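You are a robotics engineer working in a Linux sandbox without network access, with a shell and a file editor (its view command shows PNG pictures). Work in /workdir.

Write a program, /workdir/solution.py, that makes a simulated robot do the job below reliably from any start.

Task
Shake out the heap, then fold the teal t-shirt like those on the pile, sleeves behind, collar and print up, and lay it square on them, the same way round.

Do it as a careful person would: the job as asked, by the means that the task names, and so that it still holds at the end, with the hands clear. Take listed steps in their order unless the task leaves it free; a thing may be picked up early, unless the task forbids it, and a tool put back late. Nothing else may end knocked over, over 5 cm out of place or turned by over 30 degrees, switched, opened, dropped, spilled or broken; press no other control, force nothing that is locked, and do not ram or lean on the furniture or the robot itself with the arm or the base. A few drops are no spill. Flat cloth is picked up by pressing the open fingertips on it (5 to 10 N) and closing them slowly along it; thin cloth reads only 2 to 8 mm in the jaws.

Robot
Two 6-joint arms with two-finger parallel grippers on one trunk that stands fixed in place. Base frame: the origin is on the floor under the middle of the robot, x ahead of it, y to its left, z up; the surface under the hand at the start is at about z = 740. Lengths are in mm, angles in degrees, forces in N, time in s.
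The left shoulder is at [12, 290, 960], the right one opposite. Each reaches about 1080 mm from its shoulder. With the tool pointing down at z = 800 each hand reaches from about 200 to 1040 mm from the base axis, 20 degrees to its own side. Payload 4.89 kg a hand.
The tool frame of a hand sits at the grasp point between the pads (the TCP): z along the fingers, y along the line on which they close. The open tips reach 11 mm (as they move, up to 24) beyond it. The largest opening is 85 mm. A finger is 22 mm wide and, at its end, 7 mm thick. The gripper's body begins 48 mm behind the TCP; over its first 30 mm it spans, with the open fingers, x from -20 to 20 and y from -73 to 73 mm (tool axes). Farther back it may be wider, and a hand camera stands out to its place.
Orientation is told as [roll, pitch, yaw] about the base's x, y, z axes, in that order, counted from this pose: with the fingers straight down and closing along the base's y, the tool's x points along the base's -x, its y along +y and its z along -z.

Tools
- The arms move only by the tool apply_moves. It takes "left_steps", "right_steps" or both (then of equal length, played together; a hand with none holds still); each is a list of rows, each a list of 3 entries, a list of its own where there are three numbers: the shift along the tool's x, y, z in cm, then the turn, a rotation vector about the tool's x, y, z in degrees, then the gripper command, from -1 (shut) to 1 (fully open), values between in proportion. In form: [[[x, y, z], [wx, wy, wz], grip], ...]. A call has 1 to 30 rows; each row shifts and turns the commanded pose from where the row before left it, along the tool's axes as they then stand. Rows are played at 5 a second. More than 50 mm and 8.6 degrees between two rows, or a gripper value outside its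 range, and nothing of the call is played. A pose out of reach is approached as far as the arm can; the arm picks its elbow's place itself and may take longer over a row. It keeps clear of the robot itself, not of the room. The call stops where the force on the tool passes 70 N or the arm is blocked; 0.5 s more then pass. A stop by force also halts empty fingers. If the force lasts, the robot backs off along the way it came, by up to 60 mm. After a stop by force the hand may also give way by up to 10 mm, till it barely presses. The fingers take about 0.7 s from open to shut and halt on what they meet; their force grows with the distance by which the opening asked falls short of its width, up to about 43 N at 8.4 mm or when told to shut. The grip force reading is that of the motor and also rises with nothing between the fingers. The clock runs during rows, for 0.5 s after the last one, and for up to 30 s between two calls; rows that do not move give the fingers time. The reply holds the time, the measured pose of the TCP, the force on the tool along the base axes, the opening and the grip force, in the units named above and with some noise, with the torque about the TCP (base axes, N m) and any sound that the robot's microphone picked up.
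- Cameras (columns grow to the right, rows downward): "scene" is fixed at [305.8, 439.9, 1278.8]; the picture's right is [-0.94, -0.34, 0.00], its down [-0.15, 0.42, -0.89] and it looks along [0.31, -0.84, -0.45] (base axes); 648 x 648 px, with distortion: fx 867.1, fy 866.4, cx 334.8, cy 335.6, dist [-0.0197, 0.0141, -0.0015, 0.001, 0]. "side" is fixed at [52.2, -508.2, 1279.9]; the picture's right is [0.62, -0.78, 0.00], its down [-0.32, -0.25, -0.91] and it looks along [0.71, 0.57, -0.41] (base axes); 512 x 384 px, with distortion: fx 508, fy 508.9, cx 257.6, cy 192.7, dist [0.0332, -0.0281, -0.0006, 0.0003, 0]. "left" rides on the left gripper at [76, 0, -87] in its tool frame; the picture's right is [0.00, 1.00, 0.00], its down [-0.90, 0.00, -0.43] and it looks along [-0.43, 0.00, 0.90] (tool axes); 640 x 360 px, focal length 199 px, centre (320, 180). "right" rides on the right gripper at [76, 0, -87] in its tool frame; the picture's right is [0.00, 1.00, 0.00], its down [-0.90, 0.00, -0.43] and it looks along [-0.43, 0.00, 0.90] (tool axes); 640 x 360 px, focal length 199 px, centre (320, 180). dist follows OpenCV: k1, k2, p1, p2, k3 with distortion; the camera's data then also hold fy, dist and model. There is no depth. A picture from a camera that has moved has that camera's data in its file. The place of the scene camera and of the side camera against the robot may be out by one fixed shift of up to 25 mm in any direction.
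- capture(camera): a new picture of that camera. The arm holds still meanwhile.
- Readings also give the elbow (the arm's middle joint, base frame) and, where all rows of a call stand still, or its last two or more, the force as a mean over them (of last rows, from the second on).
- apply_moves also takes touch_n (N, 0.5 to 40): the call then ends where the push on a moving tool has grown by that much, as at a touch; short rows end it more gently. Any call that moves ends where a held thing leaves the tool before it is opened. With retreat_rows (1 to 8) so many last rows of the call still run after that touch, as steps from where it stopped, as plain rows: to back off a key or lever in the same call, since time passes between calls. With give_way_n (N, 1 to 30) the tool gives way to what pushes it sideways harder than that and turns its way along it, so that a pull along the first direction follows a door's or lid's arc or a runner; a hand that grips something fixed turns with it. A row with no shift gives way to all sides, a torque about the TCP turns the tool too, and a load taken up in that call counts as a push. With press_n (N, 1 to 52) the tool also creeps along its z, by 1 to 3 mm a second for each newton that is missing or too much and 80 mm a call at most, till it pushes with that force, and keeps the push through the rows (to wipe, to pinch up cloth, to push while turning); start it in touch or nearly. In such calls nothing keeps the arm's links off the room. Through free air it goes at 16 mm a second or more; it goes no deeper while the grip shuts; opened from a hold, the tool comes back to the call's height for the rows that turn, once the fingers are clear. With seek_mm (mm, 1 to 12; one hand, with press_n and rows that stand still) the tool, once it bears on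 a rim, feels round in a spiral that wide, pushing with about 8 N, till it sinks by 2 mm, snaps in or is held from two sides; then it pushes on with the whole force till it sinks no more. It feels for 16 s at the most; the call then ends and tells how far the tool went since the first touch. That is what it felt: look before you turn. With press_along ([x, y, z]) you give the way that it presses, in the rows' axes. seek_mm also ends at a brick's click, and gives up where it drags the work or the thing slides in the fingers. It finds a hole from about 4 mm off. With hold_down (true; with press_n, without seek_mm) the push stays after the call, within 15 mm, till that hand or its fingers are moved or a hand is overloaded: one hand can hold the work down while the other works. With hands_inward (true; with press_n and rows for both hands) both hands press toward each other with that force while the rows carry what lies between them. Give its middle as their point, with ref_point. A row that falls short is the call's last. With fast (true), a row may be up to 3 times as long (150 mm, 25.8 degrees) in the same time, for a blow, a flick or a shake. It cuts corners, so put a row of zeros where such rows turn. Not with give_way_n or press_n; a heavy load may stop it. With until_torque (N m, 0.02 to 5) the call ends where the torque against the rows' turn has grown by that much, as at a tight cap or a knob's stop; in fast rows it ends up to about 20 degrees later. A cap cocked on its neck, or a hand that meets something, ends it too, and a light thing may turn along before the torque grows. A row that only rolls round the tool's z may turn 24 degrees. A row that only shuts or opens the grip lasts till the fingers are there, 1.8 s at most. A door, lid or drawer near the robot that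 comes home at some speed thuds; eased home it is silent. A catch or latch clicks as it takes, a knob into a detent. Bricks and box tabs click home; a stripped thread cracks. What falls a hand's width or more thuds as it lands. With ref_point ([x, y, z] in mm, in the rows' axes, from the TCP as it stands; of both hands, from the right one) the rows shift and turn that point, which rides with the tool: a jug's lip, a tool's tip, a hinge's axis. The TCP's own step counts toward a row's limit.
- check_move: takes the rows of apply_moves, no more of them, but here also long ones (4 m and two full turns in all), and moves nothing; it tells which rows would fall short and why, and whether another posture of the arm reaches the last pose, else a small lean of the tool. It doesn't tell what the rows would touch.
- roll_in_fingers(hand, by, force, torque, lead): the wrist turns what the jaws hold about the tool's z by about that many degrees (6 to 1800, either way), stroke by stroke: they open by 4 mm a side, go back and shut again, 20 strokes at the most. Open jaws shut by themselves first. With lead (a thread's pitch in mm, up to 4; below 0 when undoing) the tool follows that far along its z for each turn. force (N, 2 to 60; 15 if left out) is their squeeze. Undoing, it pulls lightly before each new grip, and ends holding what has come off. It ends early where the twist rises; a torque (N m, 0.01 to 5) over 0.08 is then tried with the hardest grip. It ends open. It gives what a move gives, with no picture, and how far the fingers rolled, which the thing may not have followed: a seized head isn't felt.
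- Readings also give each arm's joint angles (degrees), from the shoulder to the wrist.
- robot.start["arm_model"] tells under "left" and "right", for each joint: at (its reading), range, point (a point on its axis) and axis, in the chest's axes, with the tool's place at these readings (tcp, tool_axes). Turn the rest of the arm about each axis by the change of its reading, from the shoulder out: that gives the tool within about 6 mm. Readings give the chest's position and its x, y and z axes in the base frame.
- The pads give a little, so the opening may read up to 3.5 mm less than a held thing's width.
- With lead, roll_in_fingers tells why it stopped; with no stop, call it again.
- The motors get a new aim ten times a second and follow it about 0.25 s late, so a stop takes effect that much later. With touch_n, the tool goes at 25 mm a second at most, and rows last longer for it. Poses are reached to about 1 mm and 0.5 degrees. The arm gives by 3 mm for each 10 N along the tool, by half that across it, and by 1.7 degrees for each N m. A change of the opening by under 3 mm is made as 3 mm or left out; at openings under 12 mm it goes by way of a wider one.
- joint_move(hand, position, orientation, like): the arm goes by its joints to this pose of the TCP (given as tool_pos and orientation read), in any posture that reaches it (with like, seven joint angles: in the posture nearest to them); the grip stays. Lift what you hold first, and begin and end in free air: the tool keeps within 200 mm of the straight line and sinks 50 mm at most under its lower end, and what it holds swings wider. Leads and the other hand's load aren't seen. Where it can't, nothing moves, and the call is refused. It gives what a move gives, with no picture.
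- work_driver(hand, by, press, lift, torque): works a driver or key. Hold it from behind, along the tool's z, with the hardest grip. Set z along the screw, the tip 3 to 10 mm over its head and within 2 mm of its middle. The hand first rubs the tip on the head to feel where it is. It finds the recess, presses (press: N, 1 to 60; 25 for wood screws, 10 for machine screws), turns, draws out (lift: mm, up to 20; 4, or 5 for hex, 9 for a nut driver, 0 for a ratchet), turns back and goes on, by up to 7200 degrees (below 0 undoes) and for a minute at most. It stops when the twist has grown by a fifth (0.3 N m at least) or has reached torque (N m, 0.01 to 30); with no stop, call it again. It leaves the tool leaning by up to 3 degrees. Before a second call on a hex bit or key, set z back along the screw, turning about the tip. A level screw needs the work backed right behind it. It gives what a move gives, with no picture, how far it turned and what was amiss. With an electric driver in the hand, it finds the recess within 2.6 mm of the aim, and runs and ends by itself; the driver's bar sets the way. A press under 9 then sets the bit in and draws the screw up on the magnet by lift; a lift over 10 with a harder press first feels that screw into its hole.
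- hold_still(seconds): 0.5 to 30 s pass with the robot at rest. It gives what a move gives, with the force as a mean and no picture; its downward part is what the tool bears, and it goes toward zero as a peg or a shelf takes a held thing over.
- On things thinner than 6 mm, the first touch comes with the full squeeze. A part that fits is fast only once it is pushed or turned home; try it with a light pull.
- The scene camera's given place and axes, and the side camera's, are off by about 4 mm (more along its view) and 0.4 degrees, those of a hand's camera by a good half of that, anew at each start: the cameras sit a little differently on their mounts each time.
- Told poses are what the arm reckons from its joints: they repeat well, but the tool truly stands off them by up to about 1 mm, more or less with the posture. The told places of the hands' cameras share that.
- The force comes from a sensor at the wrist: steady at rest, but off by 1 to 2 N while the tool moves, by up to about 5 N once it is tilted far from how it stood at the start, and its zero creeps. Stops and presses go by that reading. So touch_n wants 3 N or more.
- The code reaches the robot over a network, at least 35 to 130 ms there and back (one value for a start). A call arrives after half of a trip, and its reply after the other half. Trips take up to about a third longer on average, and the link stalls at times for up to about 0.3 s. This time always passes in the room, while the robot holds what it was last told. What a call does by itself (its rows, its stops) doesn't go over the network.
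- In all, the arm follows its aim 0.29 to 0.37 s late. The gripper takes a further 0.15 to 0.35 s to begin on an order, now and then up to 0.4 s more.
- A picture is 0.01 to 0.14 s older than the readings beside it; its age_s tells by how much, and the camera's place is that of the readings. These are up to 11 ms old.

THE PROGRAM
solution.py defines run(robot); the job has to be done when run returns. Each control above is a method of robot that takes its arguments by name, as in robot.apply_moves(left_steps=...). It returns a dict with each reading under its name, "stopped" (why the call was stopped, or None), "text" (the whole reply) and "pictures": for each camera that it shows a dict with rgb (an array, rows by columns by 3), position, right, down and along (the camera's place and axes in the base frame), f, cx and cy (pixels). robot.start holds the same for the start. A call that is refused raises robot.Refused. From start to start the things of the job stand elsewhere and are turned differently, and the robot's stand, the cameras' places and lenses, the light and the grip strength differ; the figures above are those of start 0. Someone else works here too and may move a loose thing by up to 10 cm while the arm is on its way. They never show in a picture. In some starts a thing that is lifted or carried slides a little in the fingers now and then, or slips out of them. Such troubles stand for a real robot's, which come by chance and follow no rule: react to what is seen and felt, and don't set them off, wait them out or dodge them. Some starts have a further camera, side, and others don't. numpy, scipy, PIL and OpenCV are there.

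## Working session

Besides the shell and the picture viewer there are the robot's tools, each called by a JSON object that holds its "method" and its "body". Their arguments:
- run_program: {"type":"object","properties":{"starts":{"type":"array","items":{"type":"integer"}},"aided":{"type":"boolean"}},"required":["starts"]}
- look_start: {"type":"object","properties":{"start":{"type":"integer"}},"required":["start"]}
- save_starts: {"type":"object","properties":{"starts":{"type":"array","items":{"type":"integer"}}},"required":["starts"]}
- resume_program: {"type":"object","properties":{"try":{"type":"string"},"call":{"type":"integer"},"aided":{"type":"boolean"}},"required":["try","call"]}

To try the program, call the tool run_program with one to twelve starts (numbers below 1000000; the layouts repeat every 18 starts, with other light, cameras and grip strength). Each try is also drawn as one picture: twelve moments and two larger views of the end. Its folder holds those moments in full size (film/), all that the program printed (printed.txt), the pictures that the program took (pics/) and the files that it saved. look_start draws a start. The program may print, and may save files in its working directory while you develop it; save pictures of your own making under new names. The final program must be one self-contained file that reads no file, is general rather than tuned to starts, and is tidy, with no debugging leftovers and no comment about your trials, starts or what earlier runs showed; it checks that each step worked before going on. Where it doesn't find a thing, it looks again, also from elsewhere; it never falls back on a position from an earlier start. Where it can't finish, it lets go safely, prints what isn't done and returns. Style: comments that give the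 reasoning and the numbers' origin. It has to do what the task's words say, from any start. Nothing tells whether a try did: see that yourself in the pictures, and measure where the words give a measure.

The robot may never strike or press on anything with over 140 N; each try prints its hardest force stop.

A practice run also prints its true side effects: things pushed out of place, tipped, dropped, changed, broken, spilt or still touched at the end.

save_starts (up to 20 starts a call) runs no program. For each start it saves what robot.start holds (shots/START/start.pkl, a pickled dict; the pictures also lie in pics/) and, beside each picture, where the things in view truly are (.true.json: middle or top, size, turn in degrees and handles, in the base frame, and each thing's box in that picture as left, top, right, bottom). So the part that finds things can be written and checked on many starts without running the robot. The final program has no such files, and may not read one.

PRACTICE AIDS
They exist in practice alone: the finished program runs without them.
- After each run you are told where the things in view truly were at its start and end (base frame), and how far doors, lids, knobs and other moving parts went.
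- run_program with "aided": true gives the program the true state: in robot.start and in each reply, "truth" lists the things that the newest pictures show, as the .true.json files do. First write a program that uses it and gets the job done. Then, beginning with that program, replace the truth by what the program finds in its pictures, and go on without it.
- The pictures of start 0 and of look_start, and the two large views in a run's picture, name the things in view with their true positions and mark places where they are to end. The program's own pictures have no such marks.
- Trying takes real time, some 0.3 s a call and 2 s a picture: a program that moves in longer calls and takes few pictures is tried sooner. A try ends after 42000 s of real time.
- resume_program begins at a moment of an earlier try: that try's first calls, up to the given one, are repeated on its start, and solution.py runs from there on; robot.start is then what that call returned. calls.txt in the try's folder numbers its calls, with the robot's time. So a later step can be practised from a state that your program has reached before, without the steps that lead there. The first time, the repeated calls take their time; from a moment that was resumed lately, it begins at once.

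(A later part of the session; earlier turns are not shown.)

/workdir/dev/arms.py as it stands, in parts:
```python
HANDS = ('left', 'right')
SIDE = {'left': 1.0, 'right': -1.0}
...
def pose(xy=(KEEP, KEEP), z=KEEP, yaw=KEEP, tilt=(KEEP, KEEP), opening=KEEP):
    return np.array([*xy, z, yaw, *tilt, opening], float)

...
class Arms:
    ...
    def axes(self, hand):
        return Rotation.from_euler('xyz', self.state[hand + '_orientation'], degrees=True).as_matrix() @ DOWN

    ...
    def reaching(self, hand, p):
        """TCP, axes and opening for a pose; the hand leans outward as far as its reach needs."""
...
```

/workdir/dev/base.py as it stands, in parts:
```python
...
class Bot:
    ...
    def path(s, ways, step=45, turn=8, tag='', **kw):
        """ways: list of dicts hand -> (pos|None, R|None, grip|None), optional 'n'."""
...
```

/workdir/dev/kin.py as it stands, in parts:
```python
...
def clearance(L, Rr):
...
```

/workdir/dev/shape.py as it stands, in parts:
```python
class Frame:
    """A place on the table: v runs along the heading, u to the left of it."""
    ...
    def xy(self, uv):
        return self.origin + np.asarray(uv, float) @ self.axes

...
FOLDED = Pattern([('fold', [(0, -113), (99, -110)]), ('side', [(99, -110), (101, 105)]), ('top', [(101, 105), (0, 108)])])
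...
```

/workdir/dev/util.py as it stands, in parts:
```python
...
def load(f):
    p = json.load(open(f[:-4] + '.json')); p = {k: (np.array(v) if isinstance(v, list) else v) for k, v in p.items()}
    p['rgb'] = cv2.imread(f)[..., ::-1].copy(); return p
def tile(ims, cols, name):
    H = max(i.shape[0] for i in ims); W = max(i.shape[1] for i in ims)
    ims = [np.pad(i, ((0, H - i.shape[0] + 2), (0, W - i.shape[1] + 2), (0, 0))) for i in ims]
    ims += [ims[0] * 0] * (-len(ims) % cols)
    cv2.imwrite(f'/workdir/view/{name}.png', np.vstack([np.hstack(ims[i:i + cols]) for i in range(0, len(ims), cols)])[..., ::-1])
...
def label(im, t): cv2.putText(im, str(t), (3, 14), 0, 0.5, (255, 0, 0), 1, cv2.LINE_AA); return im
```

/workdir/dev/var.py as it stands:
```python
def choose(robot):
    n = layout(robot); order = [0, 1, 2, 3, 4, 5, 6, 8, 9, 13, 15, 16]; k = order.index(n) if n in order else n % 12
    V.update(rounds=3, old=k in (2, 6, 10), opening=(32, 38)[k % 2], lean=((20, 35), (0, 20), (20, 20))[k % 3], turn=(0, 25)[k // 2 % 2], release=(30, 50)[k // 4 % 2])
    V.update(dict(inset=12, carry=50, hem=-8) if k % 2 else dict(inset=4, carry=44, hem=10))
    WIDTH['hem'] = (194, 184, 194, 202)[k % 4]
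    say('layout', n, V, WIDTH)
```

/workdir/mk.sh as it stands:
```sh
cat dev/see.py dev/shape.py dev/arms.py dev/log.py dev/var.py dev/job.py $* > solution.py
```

```bash
cd /workdir; cat dev/fake3.py dev/scene.py dev/dry.py; cat dev/fv.py dev/mv.py dev/pv.py dev/util.py; cat dev/kin.py | head -80
```

```text
"""Offline run of the whole job on synthetic scenes."""
import sys; sys.path.insert(0,'/workdir/dev')
from fake import *
import glob
os.makedirs('/tmp/fake', exist_ok=True); os.chdir('/tmp/fake')
g = {}; exec(open('/workdir/solution.py').read() + open('/workdir/dev/scene.py').read(), g); n = int(sys.argv[1]); f = Fake(n); f.g = g; g['VERBOSE'] = False
things = sum((json.load(open(x))['things'] for x in sorted(glob.glob(f'/workdir/shots/{n}/pics/*.true.json'))), []); f.start['truth'] = things
pile = g['Frame'](*[(t['centre'][:2], t['yaw'] + 89) for t in things if t['name'].startswith('folded') and t['centre'][2] > 760][0])
near = {4: 490, 5: 400, 13: 383, 12: 390, 17: 440, 0: 340, 6: 340, 10: 300, 16: 390, 7: 330, 14: 290}.get(n, 245)
g['near_edge'] = lambda *a: near
def picture(self, hand):
    if hand not in g['HANDS']: return
    j = g['JOB'][0]; j.first = pile
    if not hasattr(j, 'near'): j.near = near
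    if not hasattr(j, 'middle'): j.middle = 0
    return g['synthetic'](self, hand)
g['Arms'].picture = picture
g['run'](f)
print(open('log.txt').read())

# ---- synthetic scenes for rehearsals (dev only)
STAGE = [0]; JOB = []
_pinch, _init = Arms.pinch, Job.__init__
def pinch(self, *a, **k): STAGE[0] += 1; return _pinch(self, *a, **k)
def init(self, robot): _init(self, robot); JOB.append(self)
Arms.pinch, Job.__init__ = pinch, init
def synthetic(arms, hand):
    j = JOB[0]; t = STAGE[0]; near, y = j.near, j.middle; R = arms.axes(hand); p = np.array(arms.state[hand + '_tool_pos'])
    pic = dict(position=p + R @ [76, 0, -87], right=R @ [0, 1, 0], down=R @ [-.9, 0, -.436], along=R @ [-.436, 0, .9], f=199., cx=320., cy=180.)
    F = Frame((max(near + 485, 850) - 463, y), 0); c = TEE.corners.copy(); half = 106 - (c[:, 1] - 135) * 9 / 325
    if t == 0: shirt = np.array(HEAPS[LAYOUT[0]]) + [(100, 0), (0, 70), (10, 130), (-50, 130), (-40, 70), (-100, 0), (0, -70)]
    elif t == 1: shirt = Frame(arms.tip('right')[:2], 155).xy([(0, 0), (80, 380), (0, 480), (-80, 380)])
    elif t == 2: shirt = (Frame((near - 90, y + 35), -9) if V['old'] else Frame((max(near + 60, 370) + 520, y), 180)).xy(np.array([p for p in TEE.corners if p[1] > 100]))
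    elif t <= 5:
        c[:, 0] = np.clip(c[:, 0], -half if t == 5 else -265, half if t >= 4 else 265); shirt = F.xy(c)
    elif t == 6: shirt = F.xy([(104, -40), (104, 215), (-104, 215), (-104, -40)])
    else: shirt = j.pile.xy(FOLDED.corners)
    im = np.full((360, 640, 3), 170, np.uint8); teal = (70, 170, 140); pile = Frame(j.pile.origin, j.pile.angle - 1) if hasattr(j, 'pile') else j.first
    for poly, z, col in ((shirt, 743, teal), (pile.xy(FOLDED.corners), 779, teal), (pile.xy([(44, -3), (44, -83), (-36, -83), (-36, -3)]), 779, (220, 210, 60))):
        poly = np.array(poly, float); poly = np.vstack([np.linspace(a, b, 30) for a, b in zip(poly, np.roll(poly, -1, 0))])
        u, v = project(pic, np.c_[poly, np.full(len(poly), z)]); cv2.fillPoly(im, [np.clip(np.c_[u, v] * 8, -30000, 30000).round().astype(np.int32)], col, shift=3)
    return dict(pic, rgb=im)
LAYOUT = [0]
_choose = choose
def choose(robot): LAYOUT[0] = layout(robot); _choose(robot)
VERBOSE = False
_reach, _move, _pic = Arms.reaching, Arms.move, Arms.picture
def reaching(self, hand, p):
    p = p.copy(); tcp, axes, o = _reach(self, hand, p); return tcp + [0, 0, max(0, 860 - p[2])], axes, o
def move(self, *legs, **kw):
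    kw.pop('press_n', None); kw.pop('touch_n', None)
    try: _move(self, *legs, **kw)
    except Trouble as e: print('BLOCK', STAGE[0], self.state['t'], str(e)[:90], [np.round(self.aim[h][:6]).astype(int).tolist() for h in HANDS])
    for h in HANDS:
        e = np.linalg.norm(self.tip(h)[:2] - self.aim[h][:2])
        if e > 6: say('SHORT', STAGE[0], h, round(e))
def picture(self, hand):
    if hand not in HANDS: return
    if STAGE[0] == 0: return _pic(self, hand)
    return synthetic(self, hand)
Arms.reaching, Arms.move, Arms.picture, Arms.holds = reaching, move, picture, lambda s, h: True
import sys,re; sys.path.insert(0,'/workdir/dev')
from util import *
# usage: fv.py out cols scale u v0 v1 files...  plan views redrawn in the frame of the last 'flat'/'sleeves' fit, ticks every 50 mm
exec(open('/workdir/dev/see.py').read()); exec(open('/workdir/dev/shape.py').read())
out,cols,sc,U,v0,v1=sys.argv[1],int(sys.argv[2]),*map(float,sys.argv[3:7]); ims=[]
for f in sys.argv[7:]:
    log=open(os.path.dirname(f)+'/log.txt').read()
    m=re.findall(r'^(?:flat|sleeves|frame) \[\s*(\S+)\s+(\S+)\s*\] (\S+)',log,re.M)[-1]; F=Frame([float(m[0]),float(m[1])],float(m[2]))
    V,Uu=np.meshgrid(np.arange(v1,v0,-1/sc),np.arange(U,-U,-1/sc),indexing='ij'); c=to_cell(F.xy(np.dstack([Uu,V]))).astype('f4')
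    im=cv2.remap(cv2.imread(f)[...,::-1].copy(),c[...,0],c[...,1],cv2.INTER_CUBIC); o=im.copy()
    for u in (-105,0,105): cv2.line(o,(int((U-u)*sc),0),(int((U-u)*sc),2000),(255,255,0),1)
    for v in (0,240,481): cv2.line(o,(0,int((v1-v)*sc)),(2000,int((v1-v)*sc)),(255,255,0),1)
    ims.append(label(cv2.addWeighted(im,.6,o,.4,0),re.sub(r'runs/|_start|\.png',' ',f)))
tile(ims,cols,out)
import sys; sys.path.insert(0,'/workdir/dev')
from util import *
# usage: mv.py out cols size scale pattern...   crops plan views round the shirt
out,cols,size,scale=sys.argv[1],int(sys.argv[2]),int(sys.argv[3]),float(sys.argv[4]); ims=[]
import re
for f in sys.argv[5:]:
    im=cv2.imread(f)[...,::-1].astype(int); m=(im[...,1]-im[...,0]>35)&(im[...,1]>im[...,2])
    n,lab,st,ce=cv2.connectedComponentsWithStats(m.astype(np.uint8)); k=[i for i in range(1,n) if st[i,4]>2500] or [0]
    k=min(k,key=lambda i:ce[i][0]); cx,cy=st[k,0]+st[k,2]//2,st[k,1]+st[k,3]//2
    im=np.pad(im.astype(np.uint8),((size,size),(size,size),(0,0)))[cy+size//2:cy+size//2+size,cx+size//2:cx+size//2+size]
    im=cv2.resize(im,None,fx=scale,fy=scale,interpolation=cv2.INTER_CUBIC)
    ims.append(label(im,re.sub(r'runs/|_start|\.png','  ',f)))
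tile(ims,cols,out)
import sys,re; sys.path.insert(0,'/workdir/dev')
from util import *
exec(open('/workdir/dev/see.py').read()); exec(open('/workdir/dev/shape.py').read())
def plan(f, F, z, sc=1.6, R=170):
    pic = load(f); V,U=np.meshgrid(np.arange(R,-R,-1/sc),np.arange(R,-R,-1/sc),indexing='ij')
    xy=F.xy(np.dstack([U,V])); u,v=project(pic,np.dstack([xy,np.full(U.shape,z)]))
    im=cv2.remap(pic['rgb'],u.astype('f4'),v.astype('f4'),cv2.INTER_CUBIC); o=im.copy()
    for g,c in ((0,(255,255,0)),(25,(255,0,0))):
        cv2.rectangle(o,(int((R-107.5-g)*sc),int((R-122-g)*sc)),(int((R+107.5+g)*sc),int((R+122+g)*sc)),c,1)
    return cv2.addWeighted(im,.5,o,.5,0)
if __name__=='__main__':
    F=Frame((457,-426),-17)
    tile([plan('runs/008_start3/pics/005_right.png',F,779),plan('runs/009_start3/pics/091_right.png',F,792),plan('runs/009_start3/pics/091_right.png',F,805)],3,'a')
import json, pickle, glob, os, numpy as np, cv2
def load(f):
    p = json.load(open(f[:-4] + '.json')); p = {k: (np.array(v) if isinstance(v, list) else v) for k, v in p.items()}
    p['rgb'] = cv2.imread(f)[..., ::-1].copy(); return p
def tile(ims, cols, name):
    H = max(i.shape[0] for i in ims); W = max(i.shape[1] for i in ims)
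    ims = [np.pad(i, ((0, H - i.shape[0] + 2), (0, W - i.shape[1] + 2), (0, 0))) for i in ims]
    ims += [ims[0] * 0] * (-len(ims) % cols)
    cv2.imwrite(f'/workdir/view/{name}.png', np.vstack([np.hstack(ims[i:i + cols]) for i in range(0, len(ims), cols)])[..., ::-1])
def outline(im, m, col):
    cs, _ = cv2.findContours(m.astype(np.uint8), cv2.RETR_LIST, cv2.CHAIN_APPROX_NONE); cv2.drawContours(im, cs, -1, col, 1)
def label(im, t): cv2.putText(im, str(t), (3, 14), 0, 0.5, (255, 0, 0), 1, cv2.LINE_AA); return im
import numpy as np
from scipy.spatial.transform import Rotation as Rot
DOWN = np.diag([-1.0, 1.0, -1.0])
def ori(roll=0, pitch=0, yaw=0):
    return Rot.from_euler('xyz', [roll, pitch, yaw], degrees=True).as_matrix() @ DOWN
def stretch(h, p, R):
    """shoulder-wrist distance (max 817), and joint-5 angle away from 90"""
    sg = 1 if h == 'left' else -1
    a = R[:, 2]; W = np.array(p, float) - 242 * a - [60, sg * 420, 960]
    r = np.hypot(W[0], W[1]); 
    th = np.arctan2(W[1], W[0]) + sg * np.arcsin(min(1, 134 / r))
    e = np.array([np.cos(th), np.sin(th), 0]); n = np.array([-np.sin(th), np.cos(th), 0])
    ax = np.cross(a, n); s5 = np.linalg.norm(ax); ax /= s5
    P = W - 100 * ax
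    return np.hypot(P @ e, P[2]), np.degrees(np.arcsin(a @ n))
if __name__ == '__main__':
    print(stretch('right', [599.4, -55.3, 1334.6], ori()))
    print(stretch('left', [552.0, 96.6, 1065.9], ori()))
    for pit in (0,-30,-60,-90):
        print(pit,[ [int(stretch('left',[x,y,z],ori(0,pit,0))[0]) for z in (1300,1400,1500,1600)] for x,y in ((600,0),(600,200),(750,200),(500,200))])
    for p in ([780,-420,790],[780,-310,790],[560,-420,790]):
        print(p,[int(stretch('left',p,ori(0,pit,-48))[0]) for pit in (0,-30,-45,-60,-80)])

def links(h, p, R):
    """capsules (a, b, r) of one arm for TCP p and tool axes R"""
    sg = 1 if h == 'left' else -1
    B = np.array([60, sg * 420, 960.]); a = R[:, 2]; W = np.array(p, float) - 242 * a - B
    r = np.hypot(W[0], W[1]); th = np.arctan2(W[1], W[0]) + sg * np.arcsin(min(1, 134 / r))
    e = np.array([np.cos(th), np.sin(th), 0]); n = np.array([-np.sin(th), np.cos(th), 0]); z = np.array([0, 0, 1.])
    ax = np.cross(a, n); ax /= np.linalg.norm(ax)
    P = W - 100 * ax; Q = P + sg * 134 * n
    d = min(np.linalg.norm(Q), 816.9); al = np.arctan2(Q[2], Q @ e) + np.arccos((425 ** 2 + d * d - 392 ** 2) / (2 * 425 * d))
    E = 425 * (np.cos(al) * e + np.sin(al) * z); o = -sg * 138 * n
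    p = np.array(p, float)
    return [(B + o, B + E + o, 55), (B + E + o, B + E, 60), (B + E, B + Q, 42), (B + Q + sg * 20 * n, B + P, 42), (B + P - 20 * ax, B + W, 42), (B + W - 20 * a, p - 90 * a, 42),
            (p - 65 * a - 40 * R[:, 1], p - 65 * a + 40 * R[:, 1], 22), (p - 60 * a, p + 12 * a, 22), (p - 87 * a + 76 * R[:, 0], p - 100 * a, 25)]
NAMES = 'upper elbow fore w1 w2 w3 body fingers cam'.split()
T = np.linspace(0, 1, 12)[:, None]
def clearance(L, Rr):
    A = links('left', *L); Bq = links('right', *Rr); best = (1e9,)
    for i, (a, b, r) in enumerate(A):
        pa = a + T * (b - a)
        for j, (c, d, s) in enumerate(Bq):
            dist = np.linalg.norm(pa[:, None] - (c + T * (d - c))[None], axis=-1).min() - r - s
            if dist < best[0]: best = (round(dist), NAMES[i], NAMES[j])
    return best
```

```bash
cd /workdir; sh mk.sh; for n in 0 1 2 4 5 6 7 8 9 10 11 12 13 14 15 16 17; do echo "== $n"; timeout 200 python3 dev/fake3.py $n 2>&1 | grep -E '!!!|EXC|Error|Trouble|done' | cut -c1-200 | head -5; done
```

```text
== 0
done
   !!! clearance (43, 'elbow', 'w2') stretch 769 cam z 1017
   !!! clearance (33, 'fore', 'w3') stretch 769 cam z 855
   !!! clearance (47, 'fore', 'w3') stretch 718 cam z 855
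   !!! clearance (47, 'fore', 'w3') stretch 795 cam z 855
== 1
done
   !!! clearance (23, 'elbow', 'w2') stretch 801 cam z 1009
   !!! clearance (23, 'elbow', 'w2') stretch 801 cam z 818
   !!! clearance (15, 'upper', 'w3') stretch 798 cam z 818
== 2
done
   !!! clearance (43, 'elbow', 'w2') stretch 769 cam z 1017
   !!! clearance (33, 'fore', 'w3') stretch 769 cam z 855
   !!! clearance (47, 'fore', 'w3') stretch 718 cam z 855
   !!! clearance (44, 'fore', 'w3') stretch 795 cam z 855
== 4
done
   !!! clearance (31, 'w2', 'w2') stretch 802 cam z 993
   !!! clearance (9, 'fore', 'w3') stretch 802 cam z 843
   !!! clearance (9, 'fore', 'w3') stretch 797 cam z 843
   !!! clearance (9, 'fore', 'w3') stretch 802 cam z 839
== 5
done
   !!! clearance (6, 'elbow', 'w2') stretch 799 cam z 1016
   !!! clearance (5, 'fore', 'w3') stretch 803 cam z 843
   !!! clearance (28, 'fore', 'w3') stretch 797 cam z 843
   !!! clearance (16, 'fore', 'w3') stretch 797 cam z 843
== 6
done
   !!! clearance (21, 'elbow', 'w2') stretch 784 cam z 1017
   !!! clearance (6, 'fore', 'w3') stretch 802 cam z 855
   !!! clearance (26, 'fore', 'w3') stretch 795 cam z 855
   !!! clearance (23, 'fore', 'w3') stretch 795 cam z 855
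== 7
done
   !!! clearance (17, 'elbow', 'w2') stretch 802 cam z 1016
   !!! clearance (13, 'fore', 'w3') stretch 802 cam z 843
   !!! clearance (43, 'fore', 'w3') stretch 800 cam z 843
   !!! clearance (30, 'elbow', 'w3') stretch 800 cam z 843
== 8
done
   !!! clearance (21, 'elbow', 'w2') stretch 802 cam z 1012
   !!! clearance (21, 'elbow', 'w2') stretch 802 cam z 828
   !!! clearance (22, 'upper', 'w3') stretch 798 cam z 828
== 9
done
   !!! clearance (26, 'elbow', 'w2') stretch 766 cam z 1017
   !!! clearance (12, 'fore', 'w3') stretch 783 cam z 855
   !!! clearance (30, 'fore', 'w3') stretch 776 cam z 855
   !!! clearance (21, 'fore', 'w3') stretch 776 cam z 855
== 10
done
   !!! clearance (25, 'elbow', 'w2') stretch 769 cam z 1017
   !!! clearance (11, 'fore', 'w3') stretch 786 cam z 855
   !!! clearance (30, 'fore', 'w3') stretch 779 cam z 855
   !!! clearance (26, 'fore', 'w3') stretch 779 cam z 855
== 11
done
   !!! clearance (44, 'elbow', 'w2') stretch 770 cam z 1017
   !!! clearance (34, 'fore', 'w3') stretch 770 cam z 854
   !!! clearance (48, 'fore', 'w3') stretch 719 cam z 854
   !!! clearance (45, 'fore', 'w3') stretch 787 cam z 854
== 12
done
   !!! clearance (16, 'elbow', 'w2') stretch 778 cam z 1017
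   !!! clearance (3, 'fore', 'w3') stretch 794 cam z 855
   !!! clearance (20, 'fore', 'w3') stretch 787 cam z 855
   !!! clearance (20, 'fore', 'w3') stretch 787 cam z 855
== 13
done
   !!! clearance (10, 'elbow', 'w2') stretch 802 cam z 1016
   !!! clearance (10, 'elbow', 'w2') stretch 802 cam z 838
   !!! clearance (43, 'fore', 'w3') stretch 796 cam z 838
   !!! clearance (22, 'elbow', 'w3') stretch 796 cam z 838
== 14
done
   !!! clearance (18, 'elbow', 'w2') stretch 803 cam z 1015
   !!! clearance (11, 'fore', 'w3') stretch 803 cam z 834
   !!! clearance (13, 'elbow', 'w3') stretch 799 cam z 834
== 15
done
   !!! clearance (41, 'elbow', 'w2') stretch 765 cam z 1017
   !!! clearance (30, 'fore', 'w3') stretch 765 cam z 855
   !!! clearance (45, 'fore', 'w3') stretch 713 cam z 855
   !!! clearance (45, 'fore', 'w3') stretch 748 cam z 855
== 16
done
   !!! clearance (8, 'elbow', 'w2') stretch 800 cam z 1013
   !!! clearance (8, 'elbow', 'w2') stretch 802 cam z 828
   !!! clearance (-3, 'elbow', 'w3') stretch 798 cam z 828
   !!! clearance (49, 'w2', 'elbow') stretch 800 cam z 851
== 17
done
   !!! clearance (7, 'elbow', 'w2') stretch 803 cam z 1011
   !!! clearance (-29, 'elbow', 'w2') stretch 803 cam z 828
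   !!! clearance (21, 'fore', 'w3') stretch 799 cam z 828
   !!! clearance (-26, 'elbow', 'w3') stretch 801 cam z 828
```

```bash
cd /workdir; sh mk.sh dev/scene.py dev/dry.py; python3 -c "import ast;ast.parse(open('solution.py').read())"
```

```text
(no output)
```

{"method": "run_program", "body": {"starts": [17,16,12,5,4,1,13,6], "aided": true}}

```text
start 17: the program ran to its end; ended at 113 s after 55 calls; force stops 0; side effects: none; picture: runs/011_start17/film.png
truly, at the start (base frame, mm): teal t-shirt middle [731.0, 17.0, 775.0], its own corners (two of the hem, then the upper outer ends) [[744.0, -47.0, 741.0], [707.0, 13.0, 741.0], [761.0, 119.0, 741.0], [773.0, 34.0, 741.0]], the middle of its top edge [755.0, 29.0, 816.0], 17% lying open; folded teal t-shirt middle [666.0, -290.0, 771.0], turned -82.0 degrees; folded teal t-shirt middle [678.0, -279.0, 750.0], turned -85.0 degrees
truly, at the end (base frame, mm): teal t-shirt middle [731.0, 17.0, 775.0], its own corners (two of the hem, then the upper outer ends) [[744.0, -47.0, 741.0], [707.0, 13.0, 741.0], [761.0, 119.0, 741.0], [773.0, 34.0, 741.0]], the middle of its top edge [755.0, 29.0, 816.0], 17% lying open; folded teal t-shirt middle [666.0, -290.0, 771.0], turned -82.0 degrees; folded teal t-shirt middle [678.0, -279.0, 750.0], turned -85.0 degrees
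BLOCK 4 64.7 stopped in row 1 (left hand): the arm was blocked (arm near the other arm); the commanded  [[920, 124, 830, 0, 0, 20], [597, 72, 830, 0, 18, 20]]
done

start 16: the program ran to its end; ended at 129 s after 55 calls; force stops 0; side effects: none; picture: runs/011_start16/film.png
truly, at the start (base frame, mm): teal t-shirt middle [605.0, 70.0, 775.0], its own corners (two of the hem, then the upper outer ends) [[610.0, 5.0, 741.0], [580.0, 68.0, 741.0], [646.0, 168.0, 741.0], [649.0, 82.0, 741.0]], the middle of its top edge [630.0, 79.0, 816.0], 17% lying open; folded teal t-shirt middle [565.0, -291.0, 771.0], turned -60.0 degrees; folded teal t-shirt middle [571.0, -283.0, 750.0], turned -63.0 degrees
truly, at the end (base frame, mm): teal t-shirt middle [605.0, 70.0, 775.0], its own corners (two of the hem, then the upper outer ends) [[610.0, 5.0, 741.0], [580.0, 68.0, 741.0], [646.0, 168.0, 741.0], [649.0, 82.0, 741.0]], the middle of its top edge [630.0, 79.0, 816.0], 17% lying open; folded teal t-shirt middle [565.0, -291.0, 771.0], turned -60.0 degrees; folded teal t-shirt middle [571.0, -283.0, 750.0], turned -63.0 degrees
BLOCK 3 64.3 stopped in row 4 (left hand): the arm was blocked (arm near the other arm); the commanded  [[844, 307, 900, 0, -5, 0], [521, 331, 900, 0, -5, 0]]
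done

start 12: the program ran to its end; ended at 125 s after 55 calls; force stops 0; side effects: none; picture: runs/011_start12/film.png
truly, at the start (base frame, mm): teal t-shirt middle [601.0, -35.0, 775.0], its own corners (two of the hem, then the upper outer ends) [[617.0, -98.0, 741.0], [578.0, -41.0, 741.0], [625.0, 68.0, 741.0], [642.0, -16.0, 741.0]], the middle of its top edge [625.0, -22.0, 816.0], 17% lying open; folded teal t-shirt middle [563.0, -320.0, 771.0], turned -93.0 degrees; folded teal t-shirt middle [572.0, -320.0, 750.0], turned -96.0 degrees
truly, at the end (base frame, mm): teal t-shirt middle [601.0, -35.0, 775.0], its own corners (two of the hem, then the upper outer ends) [[617.0, -98.0, 741.0], [578.0, -41.0, 741.0], [625.0, 68.0, 741.0], [642.0, -16.0, 741.0]], the middle of its top edge [625.0, -22.0, 816.0], 17% lying open; folded teal t-shirt middle [563.0, -320.0, 771.0], turned -93.0 degrees; folded teal t-shirt middle [572.0, -320.0, 750.0], turned -96.0 degrees
done

start 5: the program ran to its end; ended at 119 s after 55 calls; force stops 0; side effects: none; picture: runs/011_start5/film.png
truly, at the start (base frame, mm): teal t-shirt middle [670.0, 117.0, 775.0], its own corners (two of the hem, then the upper outer ends) [[703.0, 61.0, 741.0], [649.0, 104.0, 741.0], [665.0, 223.0, 741.0], [705.0, 147.0, 741.0]], the middle of its top edge [689.0, 136.0, 816.0], 17% lying open; folded teal t-shirt middle [617.0, -282.0, 771.0], turned -91.0 degrees; folded teal t-shirt middle [625.0, -280.0, 750.0], turned -94.0 degrees
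truly, at the end (base frame, mm): teal t-shirt middle [670.0, 117.0, 775.0], its own corners (two of the hem, then the upper outer ends) [[703.0, 61.0, 741.0], [649.0, 104.0, 741.0], [665.0, 223.0, 741.0], [705.0, 147.0, 741.0]], the middle of its top edge [689.0, 136.0, 816.0], 17% lying open; folded teal t-shirt middle [617.0, -282.0, 771.0], turned -91.0 degrees; folded teal t-shirt middle [625.0, -280.0, 750.0], turned -94.0 degrees
BLOCK 3 59.0 stopped in row 4 (left hand): the arm was blocked (arm near the other arm); the commanded  [[868, 287, 900, 0, -5, 0], [545, 307, 900, 0, -5, 0]]
done

start 4: the program ran to its end; ended at 119 s after 55 calls; force stops 0; side effects: none; picture: runs/011_start4/film.png
truly, at the start (base frame, mm): teal t-shirt middle [745.0, -224.0, 775.0], its own corners (two of the hem, then the upper outer ends) [[771.0, -284.0, 741.0], [723.0, -233.0, 741.0], [753.0, -118.0, 741.0], [783.0, -199.0, 741.0]], the middle of its top edge [766.0, -207.0, 816.0], 17% lying open; folded teal t-shirt middle [664.0, -522.0, 771.0], turned -80.0 degrees; folded teal t-shirt middle [675.0, -510.0, 750.0], turned -82.0 degrees
truly, at the end (base frame, mm): teal t-shirt middle [745.0, -224.0, 775.0], its own corners (two of the hem, then the upper outer ends) [[771.0, -284.0, 741.0], [723.0, -233.0, 741.0], [753.0, -118.0, 741.0], [783.0, -199.0, 741.0]], the middle of its top edge [766.0, -207.0, 816.0], 17% lying open; folded teal t-shirt middle [664.0, -522.0, 771.0], turned -80.0 degrees; folded teal t-shirt middle [675.0, -510.0, 750.0], turned -82.0 degrees
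done

start 1: the program ran to its end; ended at 125 s after 55 calls; force stops 0; side effects: none; picture: runs/011_start1/film.png
truly, at the start (base frame, mm): teal t-shirt middle [505.0, 48.0, 775.0], its own corners (two of the hem, then the upper outer ends) [[516.0, -16.0, 741.0], [481.0, 44.0, 741.0], [536.0, 150.0, 741.0], [547.0, 64.0, 741.0]], the middle of its top edge [529.0, 60.0, 816.0], 17% lying open; folded teal t-shirt middle [428.0, -237.0, 771.0], turned -68.0 degrees; folded teal t-shirt middle [437.0, -227.0, 750.0], turned -71.0 degrees
truly, at the end (base frame, mm): teal t-shirt middle [505.0, 48.0, 775.0], its own corners (two of the hem, then the upper outer ends) [[516.0, -16.0, 741.0], [481.0, 44.0, 741.0], [536.0, 150.0, 741.0], [547.0, 64.0, 741.0]], the middle of its top edge [529.0, 60.0, 816.0], 17% lying open; folded teal t-shirt middle [428.0, -237.0, 771.0], turned -68.0 degrees; folded teal t-shirt middle [437.0, -227.0, 750.0], turned -71.0 degrees
done

start 13: the program ran to its end; ended at 119 s after 55 calls; force stops 0; side effects: none; picture: runs/011_start13/film.png
truly, at the start (base frame, mm): teal t-shirt middle [658.0, 4.0, 775.0], its own corners (two of the hem, then the upper outer ends) [[688.0, -54.0, 741.0], [636.0, -7.0, 741.0], [657.0, 110.0, 741.0], [693.0, 32.0, 741.0]], the middle of its top edge [678.0, 23.0, 816.0], 17% lying open; folded teal t-shirt middle [570.0, -289.0, 771.0], turned -74.0 degrees; folded teal t-shirt middle [579.0, -276.0, 750.0], turned -77.0 degrees
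truly, at the end (base frame, mm): teal t-shirt middle [658.0, 4.0, 775.0], its own corners (two of the hem, then the upper outer ends) [[688.0, -54.0, 741.0], [636.0, -7.0, 741.0], [657.0, 110.0, 741.0], [693.0, 32.0, 741.0]], the middle of its top edge [678.0, 23.0, 816.0], 17% lying open; folded teal t-shirt middle [570.0, -289.0, 771.0], turned -74.0 degrees; folded teal t-shirt middle [579.0, -276.0, 750.0], turned -77.0 degrees
BLOCK 3 60.4 stopped in row 4 (left hand): the arm was blocked (arm near the other arm); the commanded  [[864, 291, 900, 0, -5, 0], [541, 313, 900, 0, -5, 0]]
BLOCK 4 61.7 stopped in row 4 (left hand): the arm was blocked (arm near the other arm); the commanded  [[864, 291, 743, 0, 0, 0], [541, 373, 745, 0, 9, 0]]
done

start 6: the program ran to its end; ended at 123 s after 55 calls; force stops 0; side effects: none; picture: runs/011_start6/film.png
truly, at the start (base frame, mm): teal t-shirt middle [664.0, 0.0, 775.0], its own corners (two of the hem, then the upper outer ends) [[681.0, -63.0, 741.0], [640.0, -6.0, 741.0], [685.0, 104.0, 741.0], [704.0, 20.0, 741.0]], the middle of its top edge [687.0, 14.0, 816.0], 17% lying open; folded teal t-shirt middle [499.0, -291.0, 771.0], turned -90.0 degrees; folded teal t-shirt middle [508.0, -287.0, 750.0], turned -92.0 degrees
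truly, at the end (base frame, mm): teal t-shirt middle [664.0, 0.0, 775.0], its own corners (two of the hem, then the upper outer ends) [[681.0, -63.0, 741.0], [640.0, -6.0, 741.0], [685.0, 104.0, 741.0], [704.0, 20.0, 741.0]], the middle of its top edge [687.0, 14.0, 816.0], 17% lying open; folded teal t-shirt middle [499.0, -291.0, 771.0], turned -90.0 degrees; folded teal t-shirt middle [508.0, -287.0, 750.0], turned -92.0 degrees
done
```

```bash
cd /workdir; cat dev/fake.py; grep -h press_n runs/00[5-9]*/log.txt | python3 -c "
import sys,re
for l in sys.stdin:
    for m in re.finditer(r'\| (\w) \[(.*?)\] \[(.*?)\] F\[(.*?)\] o(\S+)',l):
        p=eval(m[2]);o=eval(m[3])
        if p[2]<770 and max(abs(o[0]),abs(o[1]))>7: print(m[0])
" | head -50
```

```text
"""Kinematic stand-in: checks row limits and code paths, no cloth."""
import pickle, numpy as np, json, sys, os
from scipy.spatial.transform import Rotation as Rot
sys.path.insert(0,'/workdir/dev'); import kin, cv2
DOWN = np.diag([-1.0, 1.0, -1.0])
class Fake:
    class Refused(Exception): pass
    def __init__(s, n):
        s.start = pickle.load(open(f'/workdir/shots/{n}/start.pkl', 'rb'))
        s.start['truth'] = json.load(open(f'/workdir/shots/{n}/pics/000_right.true.json'))['things']
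        s.s = dict(s.start); s.n = 0
    def apply_moves(s, left_steps=None, right_steps=None, fast=False, **kw):
        if fast: assert 'press_n' not in kw
        if left_steps and right_steps: assert len(left_steps) == len(right_steps)
        P = {h: [(np.array(s.s[h + '_tool_pos']), Rot.from_euler('xyz', s.s[h + '_orientation'], degrees=True).as_matrix() @ DOWN)] for h in ('left', 'right')}
        for h, rows in (('left', left_steps), ('right', right_steps)):
            if not rows: continue
            assert 1 <= len(rows) <= 30
            p = np.array(s.s[h + '_tool_pos']); R = Rot.from_euler('xyz', s.s[h + '_orientation'], degrees=True).as_matrix() @ DOWN
            for a, w, g in rows:
                k = 3 if fast else 1
                assert np.linalg.norm(a) <= 5 * k and np.linalg.norm(w) <= 8.6 * k and -1 <= g <= 1, (a, w, g)
                p = p + R @ np.array(a) * 10; R = R @ Rot.from_rotvec(w, degrees=True).as_matrix(); P[h].append((p, R))
            s.s[h + '_tool_pos'] = p.tolist(); s.s[h + '_orientation'] = Rot.from_matrix(R @ DOWN).as_euler('xyz', degrees=True).tolist()
            s.s[h + '_opening'] = round(max(4.0, (g + 1) * 42.5), 1); n = len(rows)
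        cl = min(kin.clearance(P['left'][min(i, len(P['left']) - 1)], P['right'][min(i, len(P['right']) - 1)]) for i in range(n + 1))
        st = max(kin.stretch(h, *q)[0] for h in P for q in P[h]); low = min((q[0] - 87 * q[1][:, 2] + 76 * q[1][:, 0])[2] for h in P for q in P[h])
        if cl[0] < 50 or st > 812 or low < 790: s.g['say']('   !!! clearance', cl, 'stretch', round(st), 'cam z', round(low))
        s.s['t'] = round(s.s['t'] + 0.2 * n + 0.6, 1); s.s['pictures'] = {}
        return dict(s.s)
    def capture(s, camera):
        pic = dict(s.start['pictures'][camera])
        if camera in ('left', 'right'):
            p = np.array(s.s[camera + '_tool_pos']); R = Rot.from_euler('xyz', s.s[camera + '_orientation'], degrees=True).as_matrix() @ DOWN
            pic.update(position=p + R @ [76, 0, -87], right=R @ [0, 1, 0], down=R @ [-.9, 0, -.436], along=R @ [-.436, 0, .9])
            im = np.full((360, 640, 3), (150, 100, 50), np.uint8)
            for poly, z, col in s.g['fake_scene'](s):
                poly = np.array(poly, float); poly = np.vstack([np.linspace(a, b, 30) for a, b in zip(poly, np.roll(poly, -1, 0))])
                u, v = s.g['project'](pic, np.c_[poly, np.full(len(poly), z)]); cv2.fillPoly(im, [np.clip(np.c_[u, v], -3000, 3000).round().astype(np.int32)], col)
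            pic['rgb'] = im
        return dict(truth=s.start['truth'], pictures={camera: pic})
    def hold_still(s, seconds): s.s['t'] += seconds; return dict(s.s)
if __name__ == '__main__':
    os.makedirs('/tmp/fake', exist_ok=True); os.chdir('/tmp/fake')
    g = {}; exec(open('/workdir/solution.py').read(), g); n = int(sys.argv[1]); f = Fake(n); f.g = g; g['FAKE'] = True
    import glob
    things = sum((json.load(open(x))['things'] for x in sorted(glob.glob(f'/workdir/shots/{n}/pics/*.true.json'))), []); f.start['truth'] = things
    pile = g['Frame'](*[(t['centre'][:2], t['yaw'] + 90) for t in things if t['name'].startswith('folded') and t['centre'][2] > 760][0]); heap = np.array(g['HEAPS'][n])
    near = {4: 490, 5: 400, 13: 383, 12: 390, 17: 440, 0: 340, 6: 340, 10: 300}.get(n, 245); teal = (70, 170, 140)
    def scene(s):
        cy = max(pile.xy(g['FOLDED'].corners)[:, 1].max() + 315, 0); t = g['NSHOT'][0]
        if t < 2: shirt = heap + [(100, 0), (0, 70), (10, 130), (-50, 130), (-40, 70), (-100, 0), (0, -70)]
        elif t == 2: tip = np.array(s.s['right_tool_pos'][:2]); shirt = g['Frame'](tip, 155).xy([(0, 0), (80, 380), (0, 480), (-80, 380)])
        elif t == 3: shirt = g['Frame']((near - 90, cy + 35), -9).xy(np.array([p for p in g['TEE'].corners if p[1] > 100]))
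        else: shirt = g['Frame']((max(near + 485, 850) - 463, cy), 0).xy(g['TEE'].corners)
        return [([(near, 600), (near + 800, 600), (near + 800, -750), (near, -750)], 740, (170, 170, 170)), (pile.xy(g['FOLDED'].corners), 781, teal),
                (pile.xy([(40, 0), (40, -80), (-40, -80), (-40, 0)]), 781, (220, 210, 60)), (shirt, 743, teal)]
    g['fake_scene'] = scene; g['run'](f)
    print(open('log.txt').read())
| r [261, 391, 746] [0, -20, 82] F[-0.5, -2.0, 6.9] o5.3
| r [373, 325, 740] [0, -20, 95] F[0.5, -0.7, 0.1] o0.0
| l [411, -139, 747] [0, -20, -85] F[0.9, -0.3, 6.3] o3.2
| r [312, 213, 744] [0, -20, 90] F[0.0, -1.4, 7.6] o4.3
| l [310, -250, 745] [0, -20, -91] F[-1.3, 0.8, 6.7] o4.1
| r [990, -105, 769] [-12, -12, 61] F[-0.6, 0.0, 0.3] o6.0
| r [284, 279, 744] [0, -20, 97] F[-1.1, -0.7, 6.5] o0.0
| l [341, -182, 744] [0, -20, -83] F[1.1, 0.2, -0.6] o0.0
| r [607, 438, 748] [0, -32, 89] F[-1.4, -1.3, 7.0] o4.0
| l [602, -24, 746] [0, -20, -91] F[0.5, -0.2, 6.1] o3.6
| r [909, 40, 745] [0, -15, -1] F[-1.0, -1.8, 7.1] o0.0
| l [602, -23, 746] [0, -20, -91] F[0.0, -0.5, 7.3] o4.3
| r [907, 39, 745] [0, -15, -1] F[0.9, -0.2, 6.3] o3.6
| r [908, 117, 748] [0, -30, -1] F[-0.9, -0.2, 7.5] o3.6
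| r [907, 119, 749] [0, -30, -1] F[0.4, 0.7, 8.0] o5.9
| r [596, 213, 746] [0, -20, 90] F[0.7, 0.0, 6.9] o3.9
| l [600, -249, 747] [0, -20, -90] F[-1.7, 1.1, 6.3] o2.4
| l [598, -248, 746] [0, -20, -90] F[-1.6, -1.1, 7.9] o4.5
```

```bash
cd /workdir; cat > dev/t7.py <<'E'
import sys,json,glob; sys.path.insert(0,'/workdir/dev')
import kin, numpy as np
for f in 'see shape arms'.split(): exec(open(f'/workdir/dev/{f}.py').read())
A=Arms.__new__(Arms); A.base={h: np.array([60.0, 420 * SIDE[h], 960]) for h in HANDS}
NEAR={4: 490, 5: 400, 13: 383, 12: 390, 17: 440, 0: 340, 6: 340, 10: 300, 16: 390, 7: 330, 14: 290}
L={}
for n in range(18):
    things = sum((json.load(open(x))['things'] for x in sorted(glob.glob(f'/workdir/shots/{n}/pics/*.true.json'))), [])
    pile = Frame(*[(t['centre'][:2], t['yaw'] + 90) for t in things if t['name'].startswith('folded') and t['centre'][2] > 760][0])
    L[n]=(max(NEAR.get(n,245)+485,850)-463, max(pile.xy(FOLDED.corners)[:, 1].max() + 300, 0))
print({n:np.round(v).tolist() for n,v in L.items()})
def clear(n,s,hl,sl,he,se):
    F=Frame(L[n],0); hands=dict(zip(('hem','sleeve'),HANDS[::s])); way=-s*F.axes[0]
    st={'hem':(F.xy((s*163,459)),F.xy((s*65,459)),hl,he),'sleeve':(F.xy((s*250,135)),F.xy((-s*5,135)),sl,se)}
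    out=[]
    def P(part,phi,dz=0,br=0):
        a,b,l,e=st[part]; k=(1-np.cos(phi))/2; xy=a+k*(b-a)+br*way
        z=744+k*15+.75*np.linalg.norm(b-a)/2*np.sin(phi)+dz
        p=pose(xy,z,0,np.array([l,0])-phi/np.pi*e*way,0); r=A.reaching(hands[part],p); return r[0],r[1]
    for phi,dz,br in [(0,70,0),(0,0,0),(.8,0,0),(1.6,0,0),(2.4,0,0),(np.pi,0,0),(np.pi,0,40),(np.pi,70,60)]:
        q={hands[p]:P(p,phi,dz,br) for p in st}; out.append(kin.clearance(q['left'],q['right']))
    return min(out)
if __name__=='__main__':
  for hl,sl,he,se in [(0,0,20,35),(20,0,20,35),(30,0,20,35),(20,15,20,35),(30,15,20,35),(30,30,20,35),(20,-15,20,35),(30,15,0,20),(30,15,20,20),(30,0,20,20),(20,15,20,20),(15,15,0,20),(0,20,0,20)]:
    print((hl,sl,he,se),[[clear(n,s,hl,sl,he,se)[0] for s in (1,-1)] for n in (0,1,4,5,8,12,16,17)])
E
python3 dev/t7.py
```

```text
{0: [387, 0], 1: [387.0, 196.0], 2: [387, 0], 3: [387.0, 1.0], 4: [512, 0], 5: [422.0, 119.0], 6: [387.0, 110.0], 7: [387.0, 140.0], 8: [387.0, 178.0], 9: [387.0, 90.0], 10: [387.0, 94.0], 11: [387, 0], 12: [412.0, 85.0], 13: [405.0, 137.0], 14: [387.0, 153.0], 15: [387.0, 17.0], 16: [412.0, 149.0], 17: [462.0, 125.0]}
(0, 0, 20, 35) [[30, 30], [19, 52], [9, 9], [10, 26], [15, 46], [-1, 32], [20, 38], [11, 48]]
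(20, 0, 20, 35) [[9, 9], [6, 46], [-1, -1], [-5, 39], [3, 45], [-19, 30], [10, 44], [14, 37]]
(30, 0, 20, 35) [[0, 0], [0, 12], [-6, -6], [-12, 11], [-3, 12], [-26, 11], [1, 11], [4, 11]]
(20, 15, 20, 35) [[42, 42], [19, 71], [11, 11], [1, 65], [25, 71], [12, 59], [13, 66], [3, 58]]
(30, 15, 20, 35) [[27, 27], [7, 44], [5, 5], [-15, 42], [9, 44], [-4, 40], [-3, 43], [-10, 41]]
(30, 30, 20, 35) [[59, 59], [47, 68], [25, 25], [40, 59], [46, 68], [51, 61], [38, 60], [22, 42]]
(20, -15, 20, 35) [[-8, -8], [-6, -4], [-3, -3], [-5, -6], [-6, -5], [-4, -6], [-6, -5], [-5, -6]]
(30, 15, 0, 20) [[27, 27], [2, 43], [5, 5], [-15, 40], [8, 42], [-4, 40], [-3, 41], [-10, 40]]
(30, 15, 20, 20) [[27, 27], [-10, 45], [5, 5], [-15, 39], [-3, 44], [-4, 38], [-3, 41], [-10, 38]]
(30, 0, 20, 20) [[0, 0], [-5, 14], [-6, -6], [-12, 10], [-11, 14], [-26, 8], [-11, 12], [-3, 9]]
(20, 15, 20, 20) [[42, 42], [5, 71], [11, 11], [1, 61], [10, 71], [12, 58], [13, 66], [3, 56]]
(15, 15, 0, 20) [[50, 50], [22, 60], [11, 11], [9, 52], [27, 59], [20, 57], [22, 53], [8, 42]]
(0, 20, 0, 20) [[15, 15], [15, -1], [-22, -22], [8, -31], [18, -8], [10, -17], [9, -19], [-21, 0]]
```

```bash
cd /workdir; cat > dev/t8.py <<'E'
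exec(open('/workdir/dev/t7.py').read().split("if __name__")[0])
def clear2(n,s,hl,he,sw,se,uw=165,full=False):
    F=Frame(L[n],0); hands=dict(zip(('hem','sleeve'),HANDS[::s])); way=-s*F.axes[0]
    st={'hem':(F.xy((s*163,459)),F.xy((s*65,459)),hl,0,he,4),'sleeve':(F.xy((s*uw,135)),F.xy((-s*5,135)),0,sw,se,45)}
    out=[]
    def P(part,phi,dz=0,br=0):
        a,b,l,e0,e,z0=st[part]; k=(1-np.cos(phi))/2; xy=a+k*(b-a)+br*way
        z=740+z0+k*(20-z0)+.75*np.linalg.norm(b-a)/2*np.sin(phi)+dz*(part=='hem' or phi>1)
        p=pose(xy,z,0,np.array([l,0])-(e0+phi/np.pi*(e-e0))*way,0); r=A.reaching(hands[part],p); return r[0],r[1]
    for phi,dz,br in [(0,70,0),(0,0,0),(.8,0,0),(1.6,0,0),(2.4,0,0),(np.pi,0,0),(np.pi,0,40),(np.pi,70,60)]:
        q={hands[p]:P(p,phi,dz,br) for p in st}; out.append(kin.clearance(q['left'],q['right']))
    return out if full else min(out)
for par in [(0,0,35,35),(0,20,35,35),(0,10,35,35),(0,0,20,20),(0,0,25,35,150),(15,0,35,35),(15,20,35,35),(0,20,40,45)]:
    print(par,[[clear2(n,s,*par)[0] for s in (1,-1)] for n in (0,1,4,5,8,12,16,17)])
for n in (1,4,17): print(n,clear2(n,1,0,20,35,35,full=True))
E
python3 dev/t8.py
```

```text
{0: [387, 0], 1: [387.0, 196.0], 2: [387, 0], 3: [387.0, 1.0], 4: [512, 0], 5: [422.0, 119.0], 6: [387.0, 110.0], 7: [387.0, 140.0], 8: [387.0, 178.0], 9: [387.0, 90.0], 10: [387.0, 94.0], 11: [387, 0], 12: [412.0, 85.0], 13: [405.0, 137.0], 14: [387.0, 153.0], 15: [387.0, 17.0], 16: [412.0, 149.0], 17: [462.0, 125.0]}
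(0, 0, 35, 35) [[166, 166], [142, 180], [131, 131], [157, 174], [147, 182], [159, 173], [150, 178], [142, 145]]
(0, 20, 35, 35) [[160, 160], [135, 135], [81, 81], [148, 127], [140, 136], [152, 142], [142, 127], [134, 101]]
(0, 10, 35, 35) [[164, 164], [139, 168], [121, 121], [153, 163], [144, 172], [157, 171], [146, 164], [139, 134]]
(0, 0, 20, 20) [[138, 138], [87, 156], [108, 108], [99, 150], [91, 157], [110, 148], [93, 153], [89, 124]]
(0, 0, 25, 35, 150) [[156, 156], [118, 174], [123, 123], [126, 166], [122, 172], [138, 163], [121, 169], [114, 142]]
(15, 0, 35, 35) [[101, 101], [85, 120], [99, 99], [90, 112], [86, 118], [93, 109], [88, 115], [90, 112]]
(15, 20, 35, 35) [[94, 94], [78, 100], [60, 60], [83, 94], [79, 102], [86, 102], [81, 93], [82, 71]]
(0, 20, 40, 45) [[170, 170], [155, 149], [94, 94], [160, 139], [156, 150], [162, 153], [158, 140], [155, 116]]
1 [(175, 'w2', 'w3'), (149, 'elbow', 'w3'), (135, 'elbow', 'w3'), (151, 'w2', 'w3'), (163, 'w2', 'w3'), (167, 'w2', 'w3'), (171, 'w2', 'w3'), (173, 'w2', 'w3')]
4 [(156, 'w2', 'w3'), (133, 'w2', 'w3'), (114, 'w2', 'w3'), (106, 'w2', 'w3'), (103, 'w2', 'body'), (99, 'w2', 'body'), (91, 'w2', 'body'), (81, 'w2', 'body')]
17 [(161, 'elbow', 'w3'), (142, 'elbow', 'w3'), (134, 'elbow', 'w3'), (147, 'elbow', 'cam'), (157, 'elbow', 'cam'), (165, 'w2', 'w3'), (154, 'w2', 'w3'), (146, 'w2', 'w3')]
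```

```bash
cd /workdir; ls runs/011_start1 runs/011_start1/film; python3 - <<'E'
import sys; sys.path.insert(0,'dev')
from util import *
ims=[cv2.resize(cv2.imread(sorted(glob.glob(f'runs/011_start{n}/film/*'))[7])[...,::-1],(640,480)) for n in (1,17,16,4,5,6)]
tile(ims,3,'a')
E
```

```text
runs/011_start1:
calls.txt
film
film.png
log.txt
pics
printed.txt
solution.py
v01_look.png
v02_strip.png
v03_look.png
v04_look.png
v05_look.png
v06_look.png
v07_look.png
v08_end.png

runs/011_start1/film:
00_0s.png
01_13s.png
02_27s.png
03_38s.png
04_50s.png
05_61s.png
06_68s.png
07_78s.png
08_92s.png
09_104s.png
10_117s.png
11_125s.png
```

View /workdir/runs/011_start1/film.png

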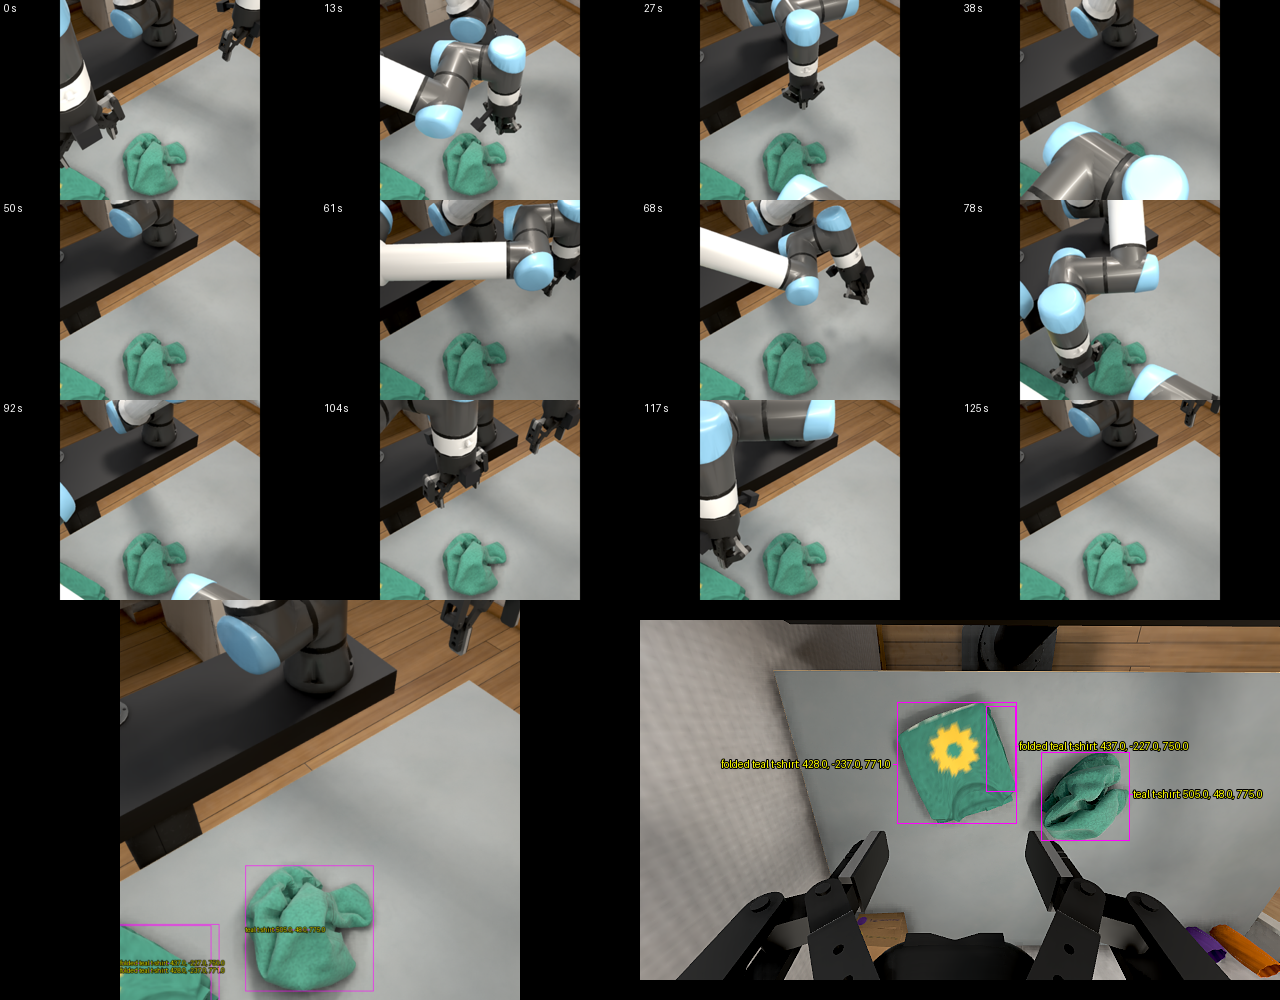

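```bash
cd /workdir; python3 - <<'E'
import sys; sys.path.insert(0,'dev')
from util import *
ims=[label(cv2.resize(cv2.imread(f'shots/{n}/pics/000_left.png')[...,::-1].copy(),(426,240)),n) for n in range(18)]
tile(ims,4,'a')
E
```

```text
(no output)
```

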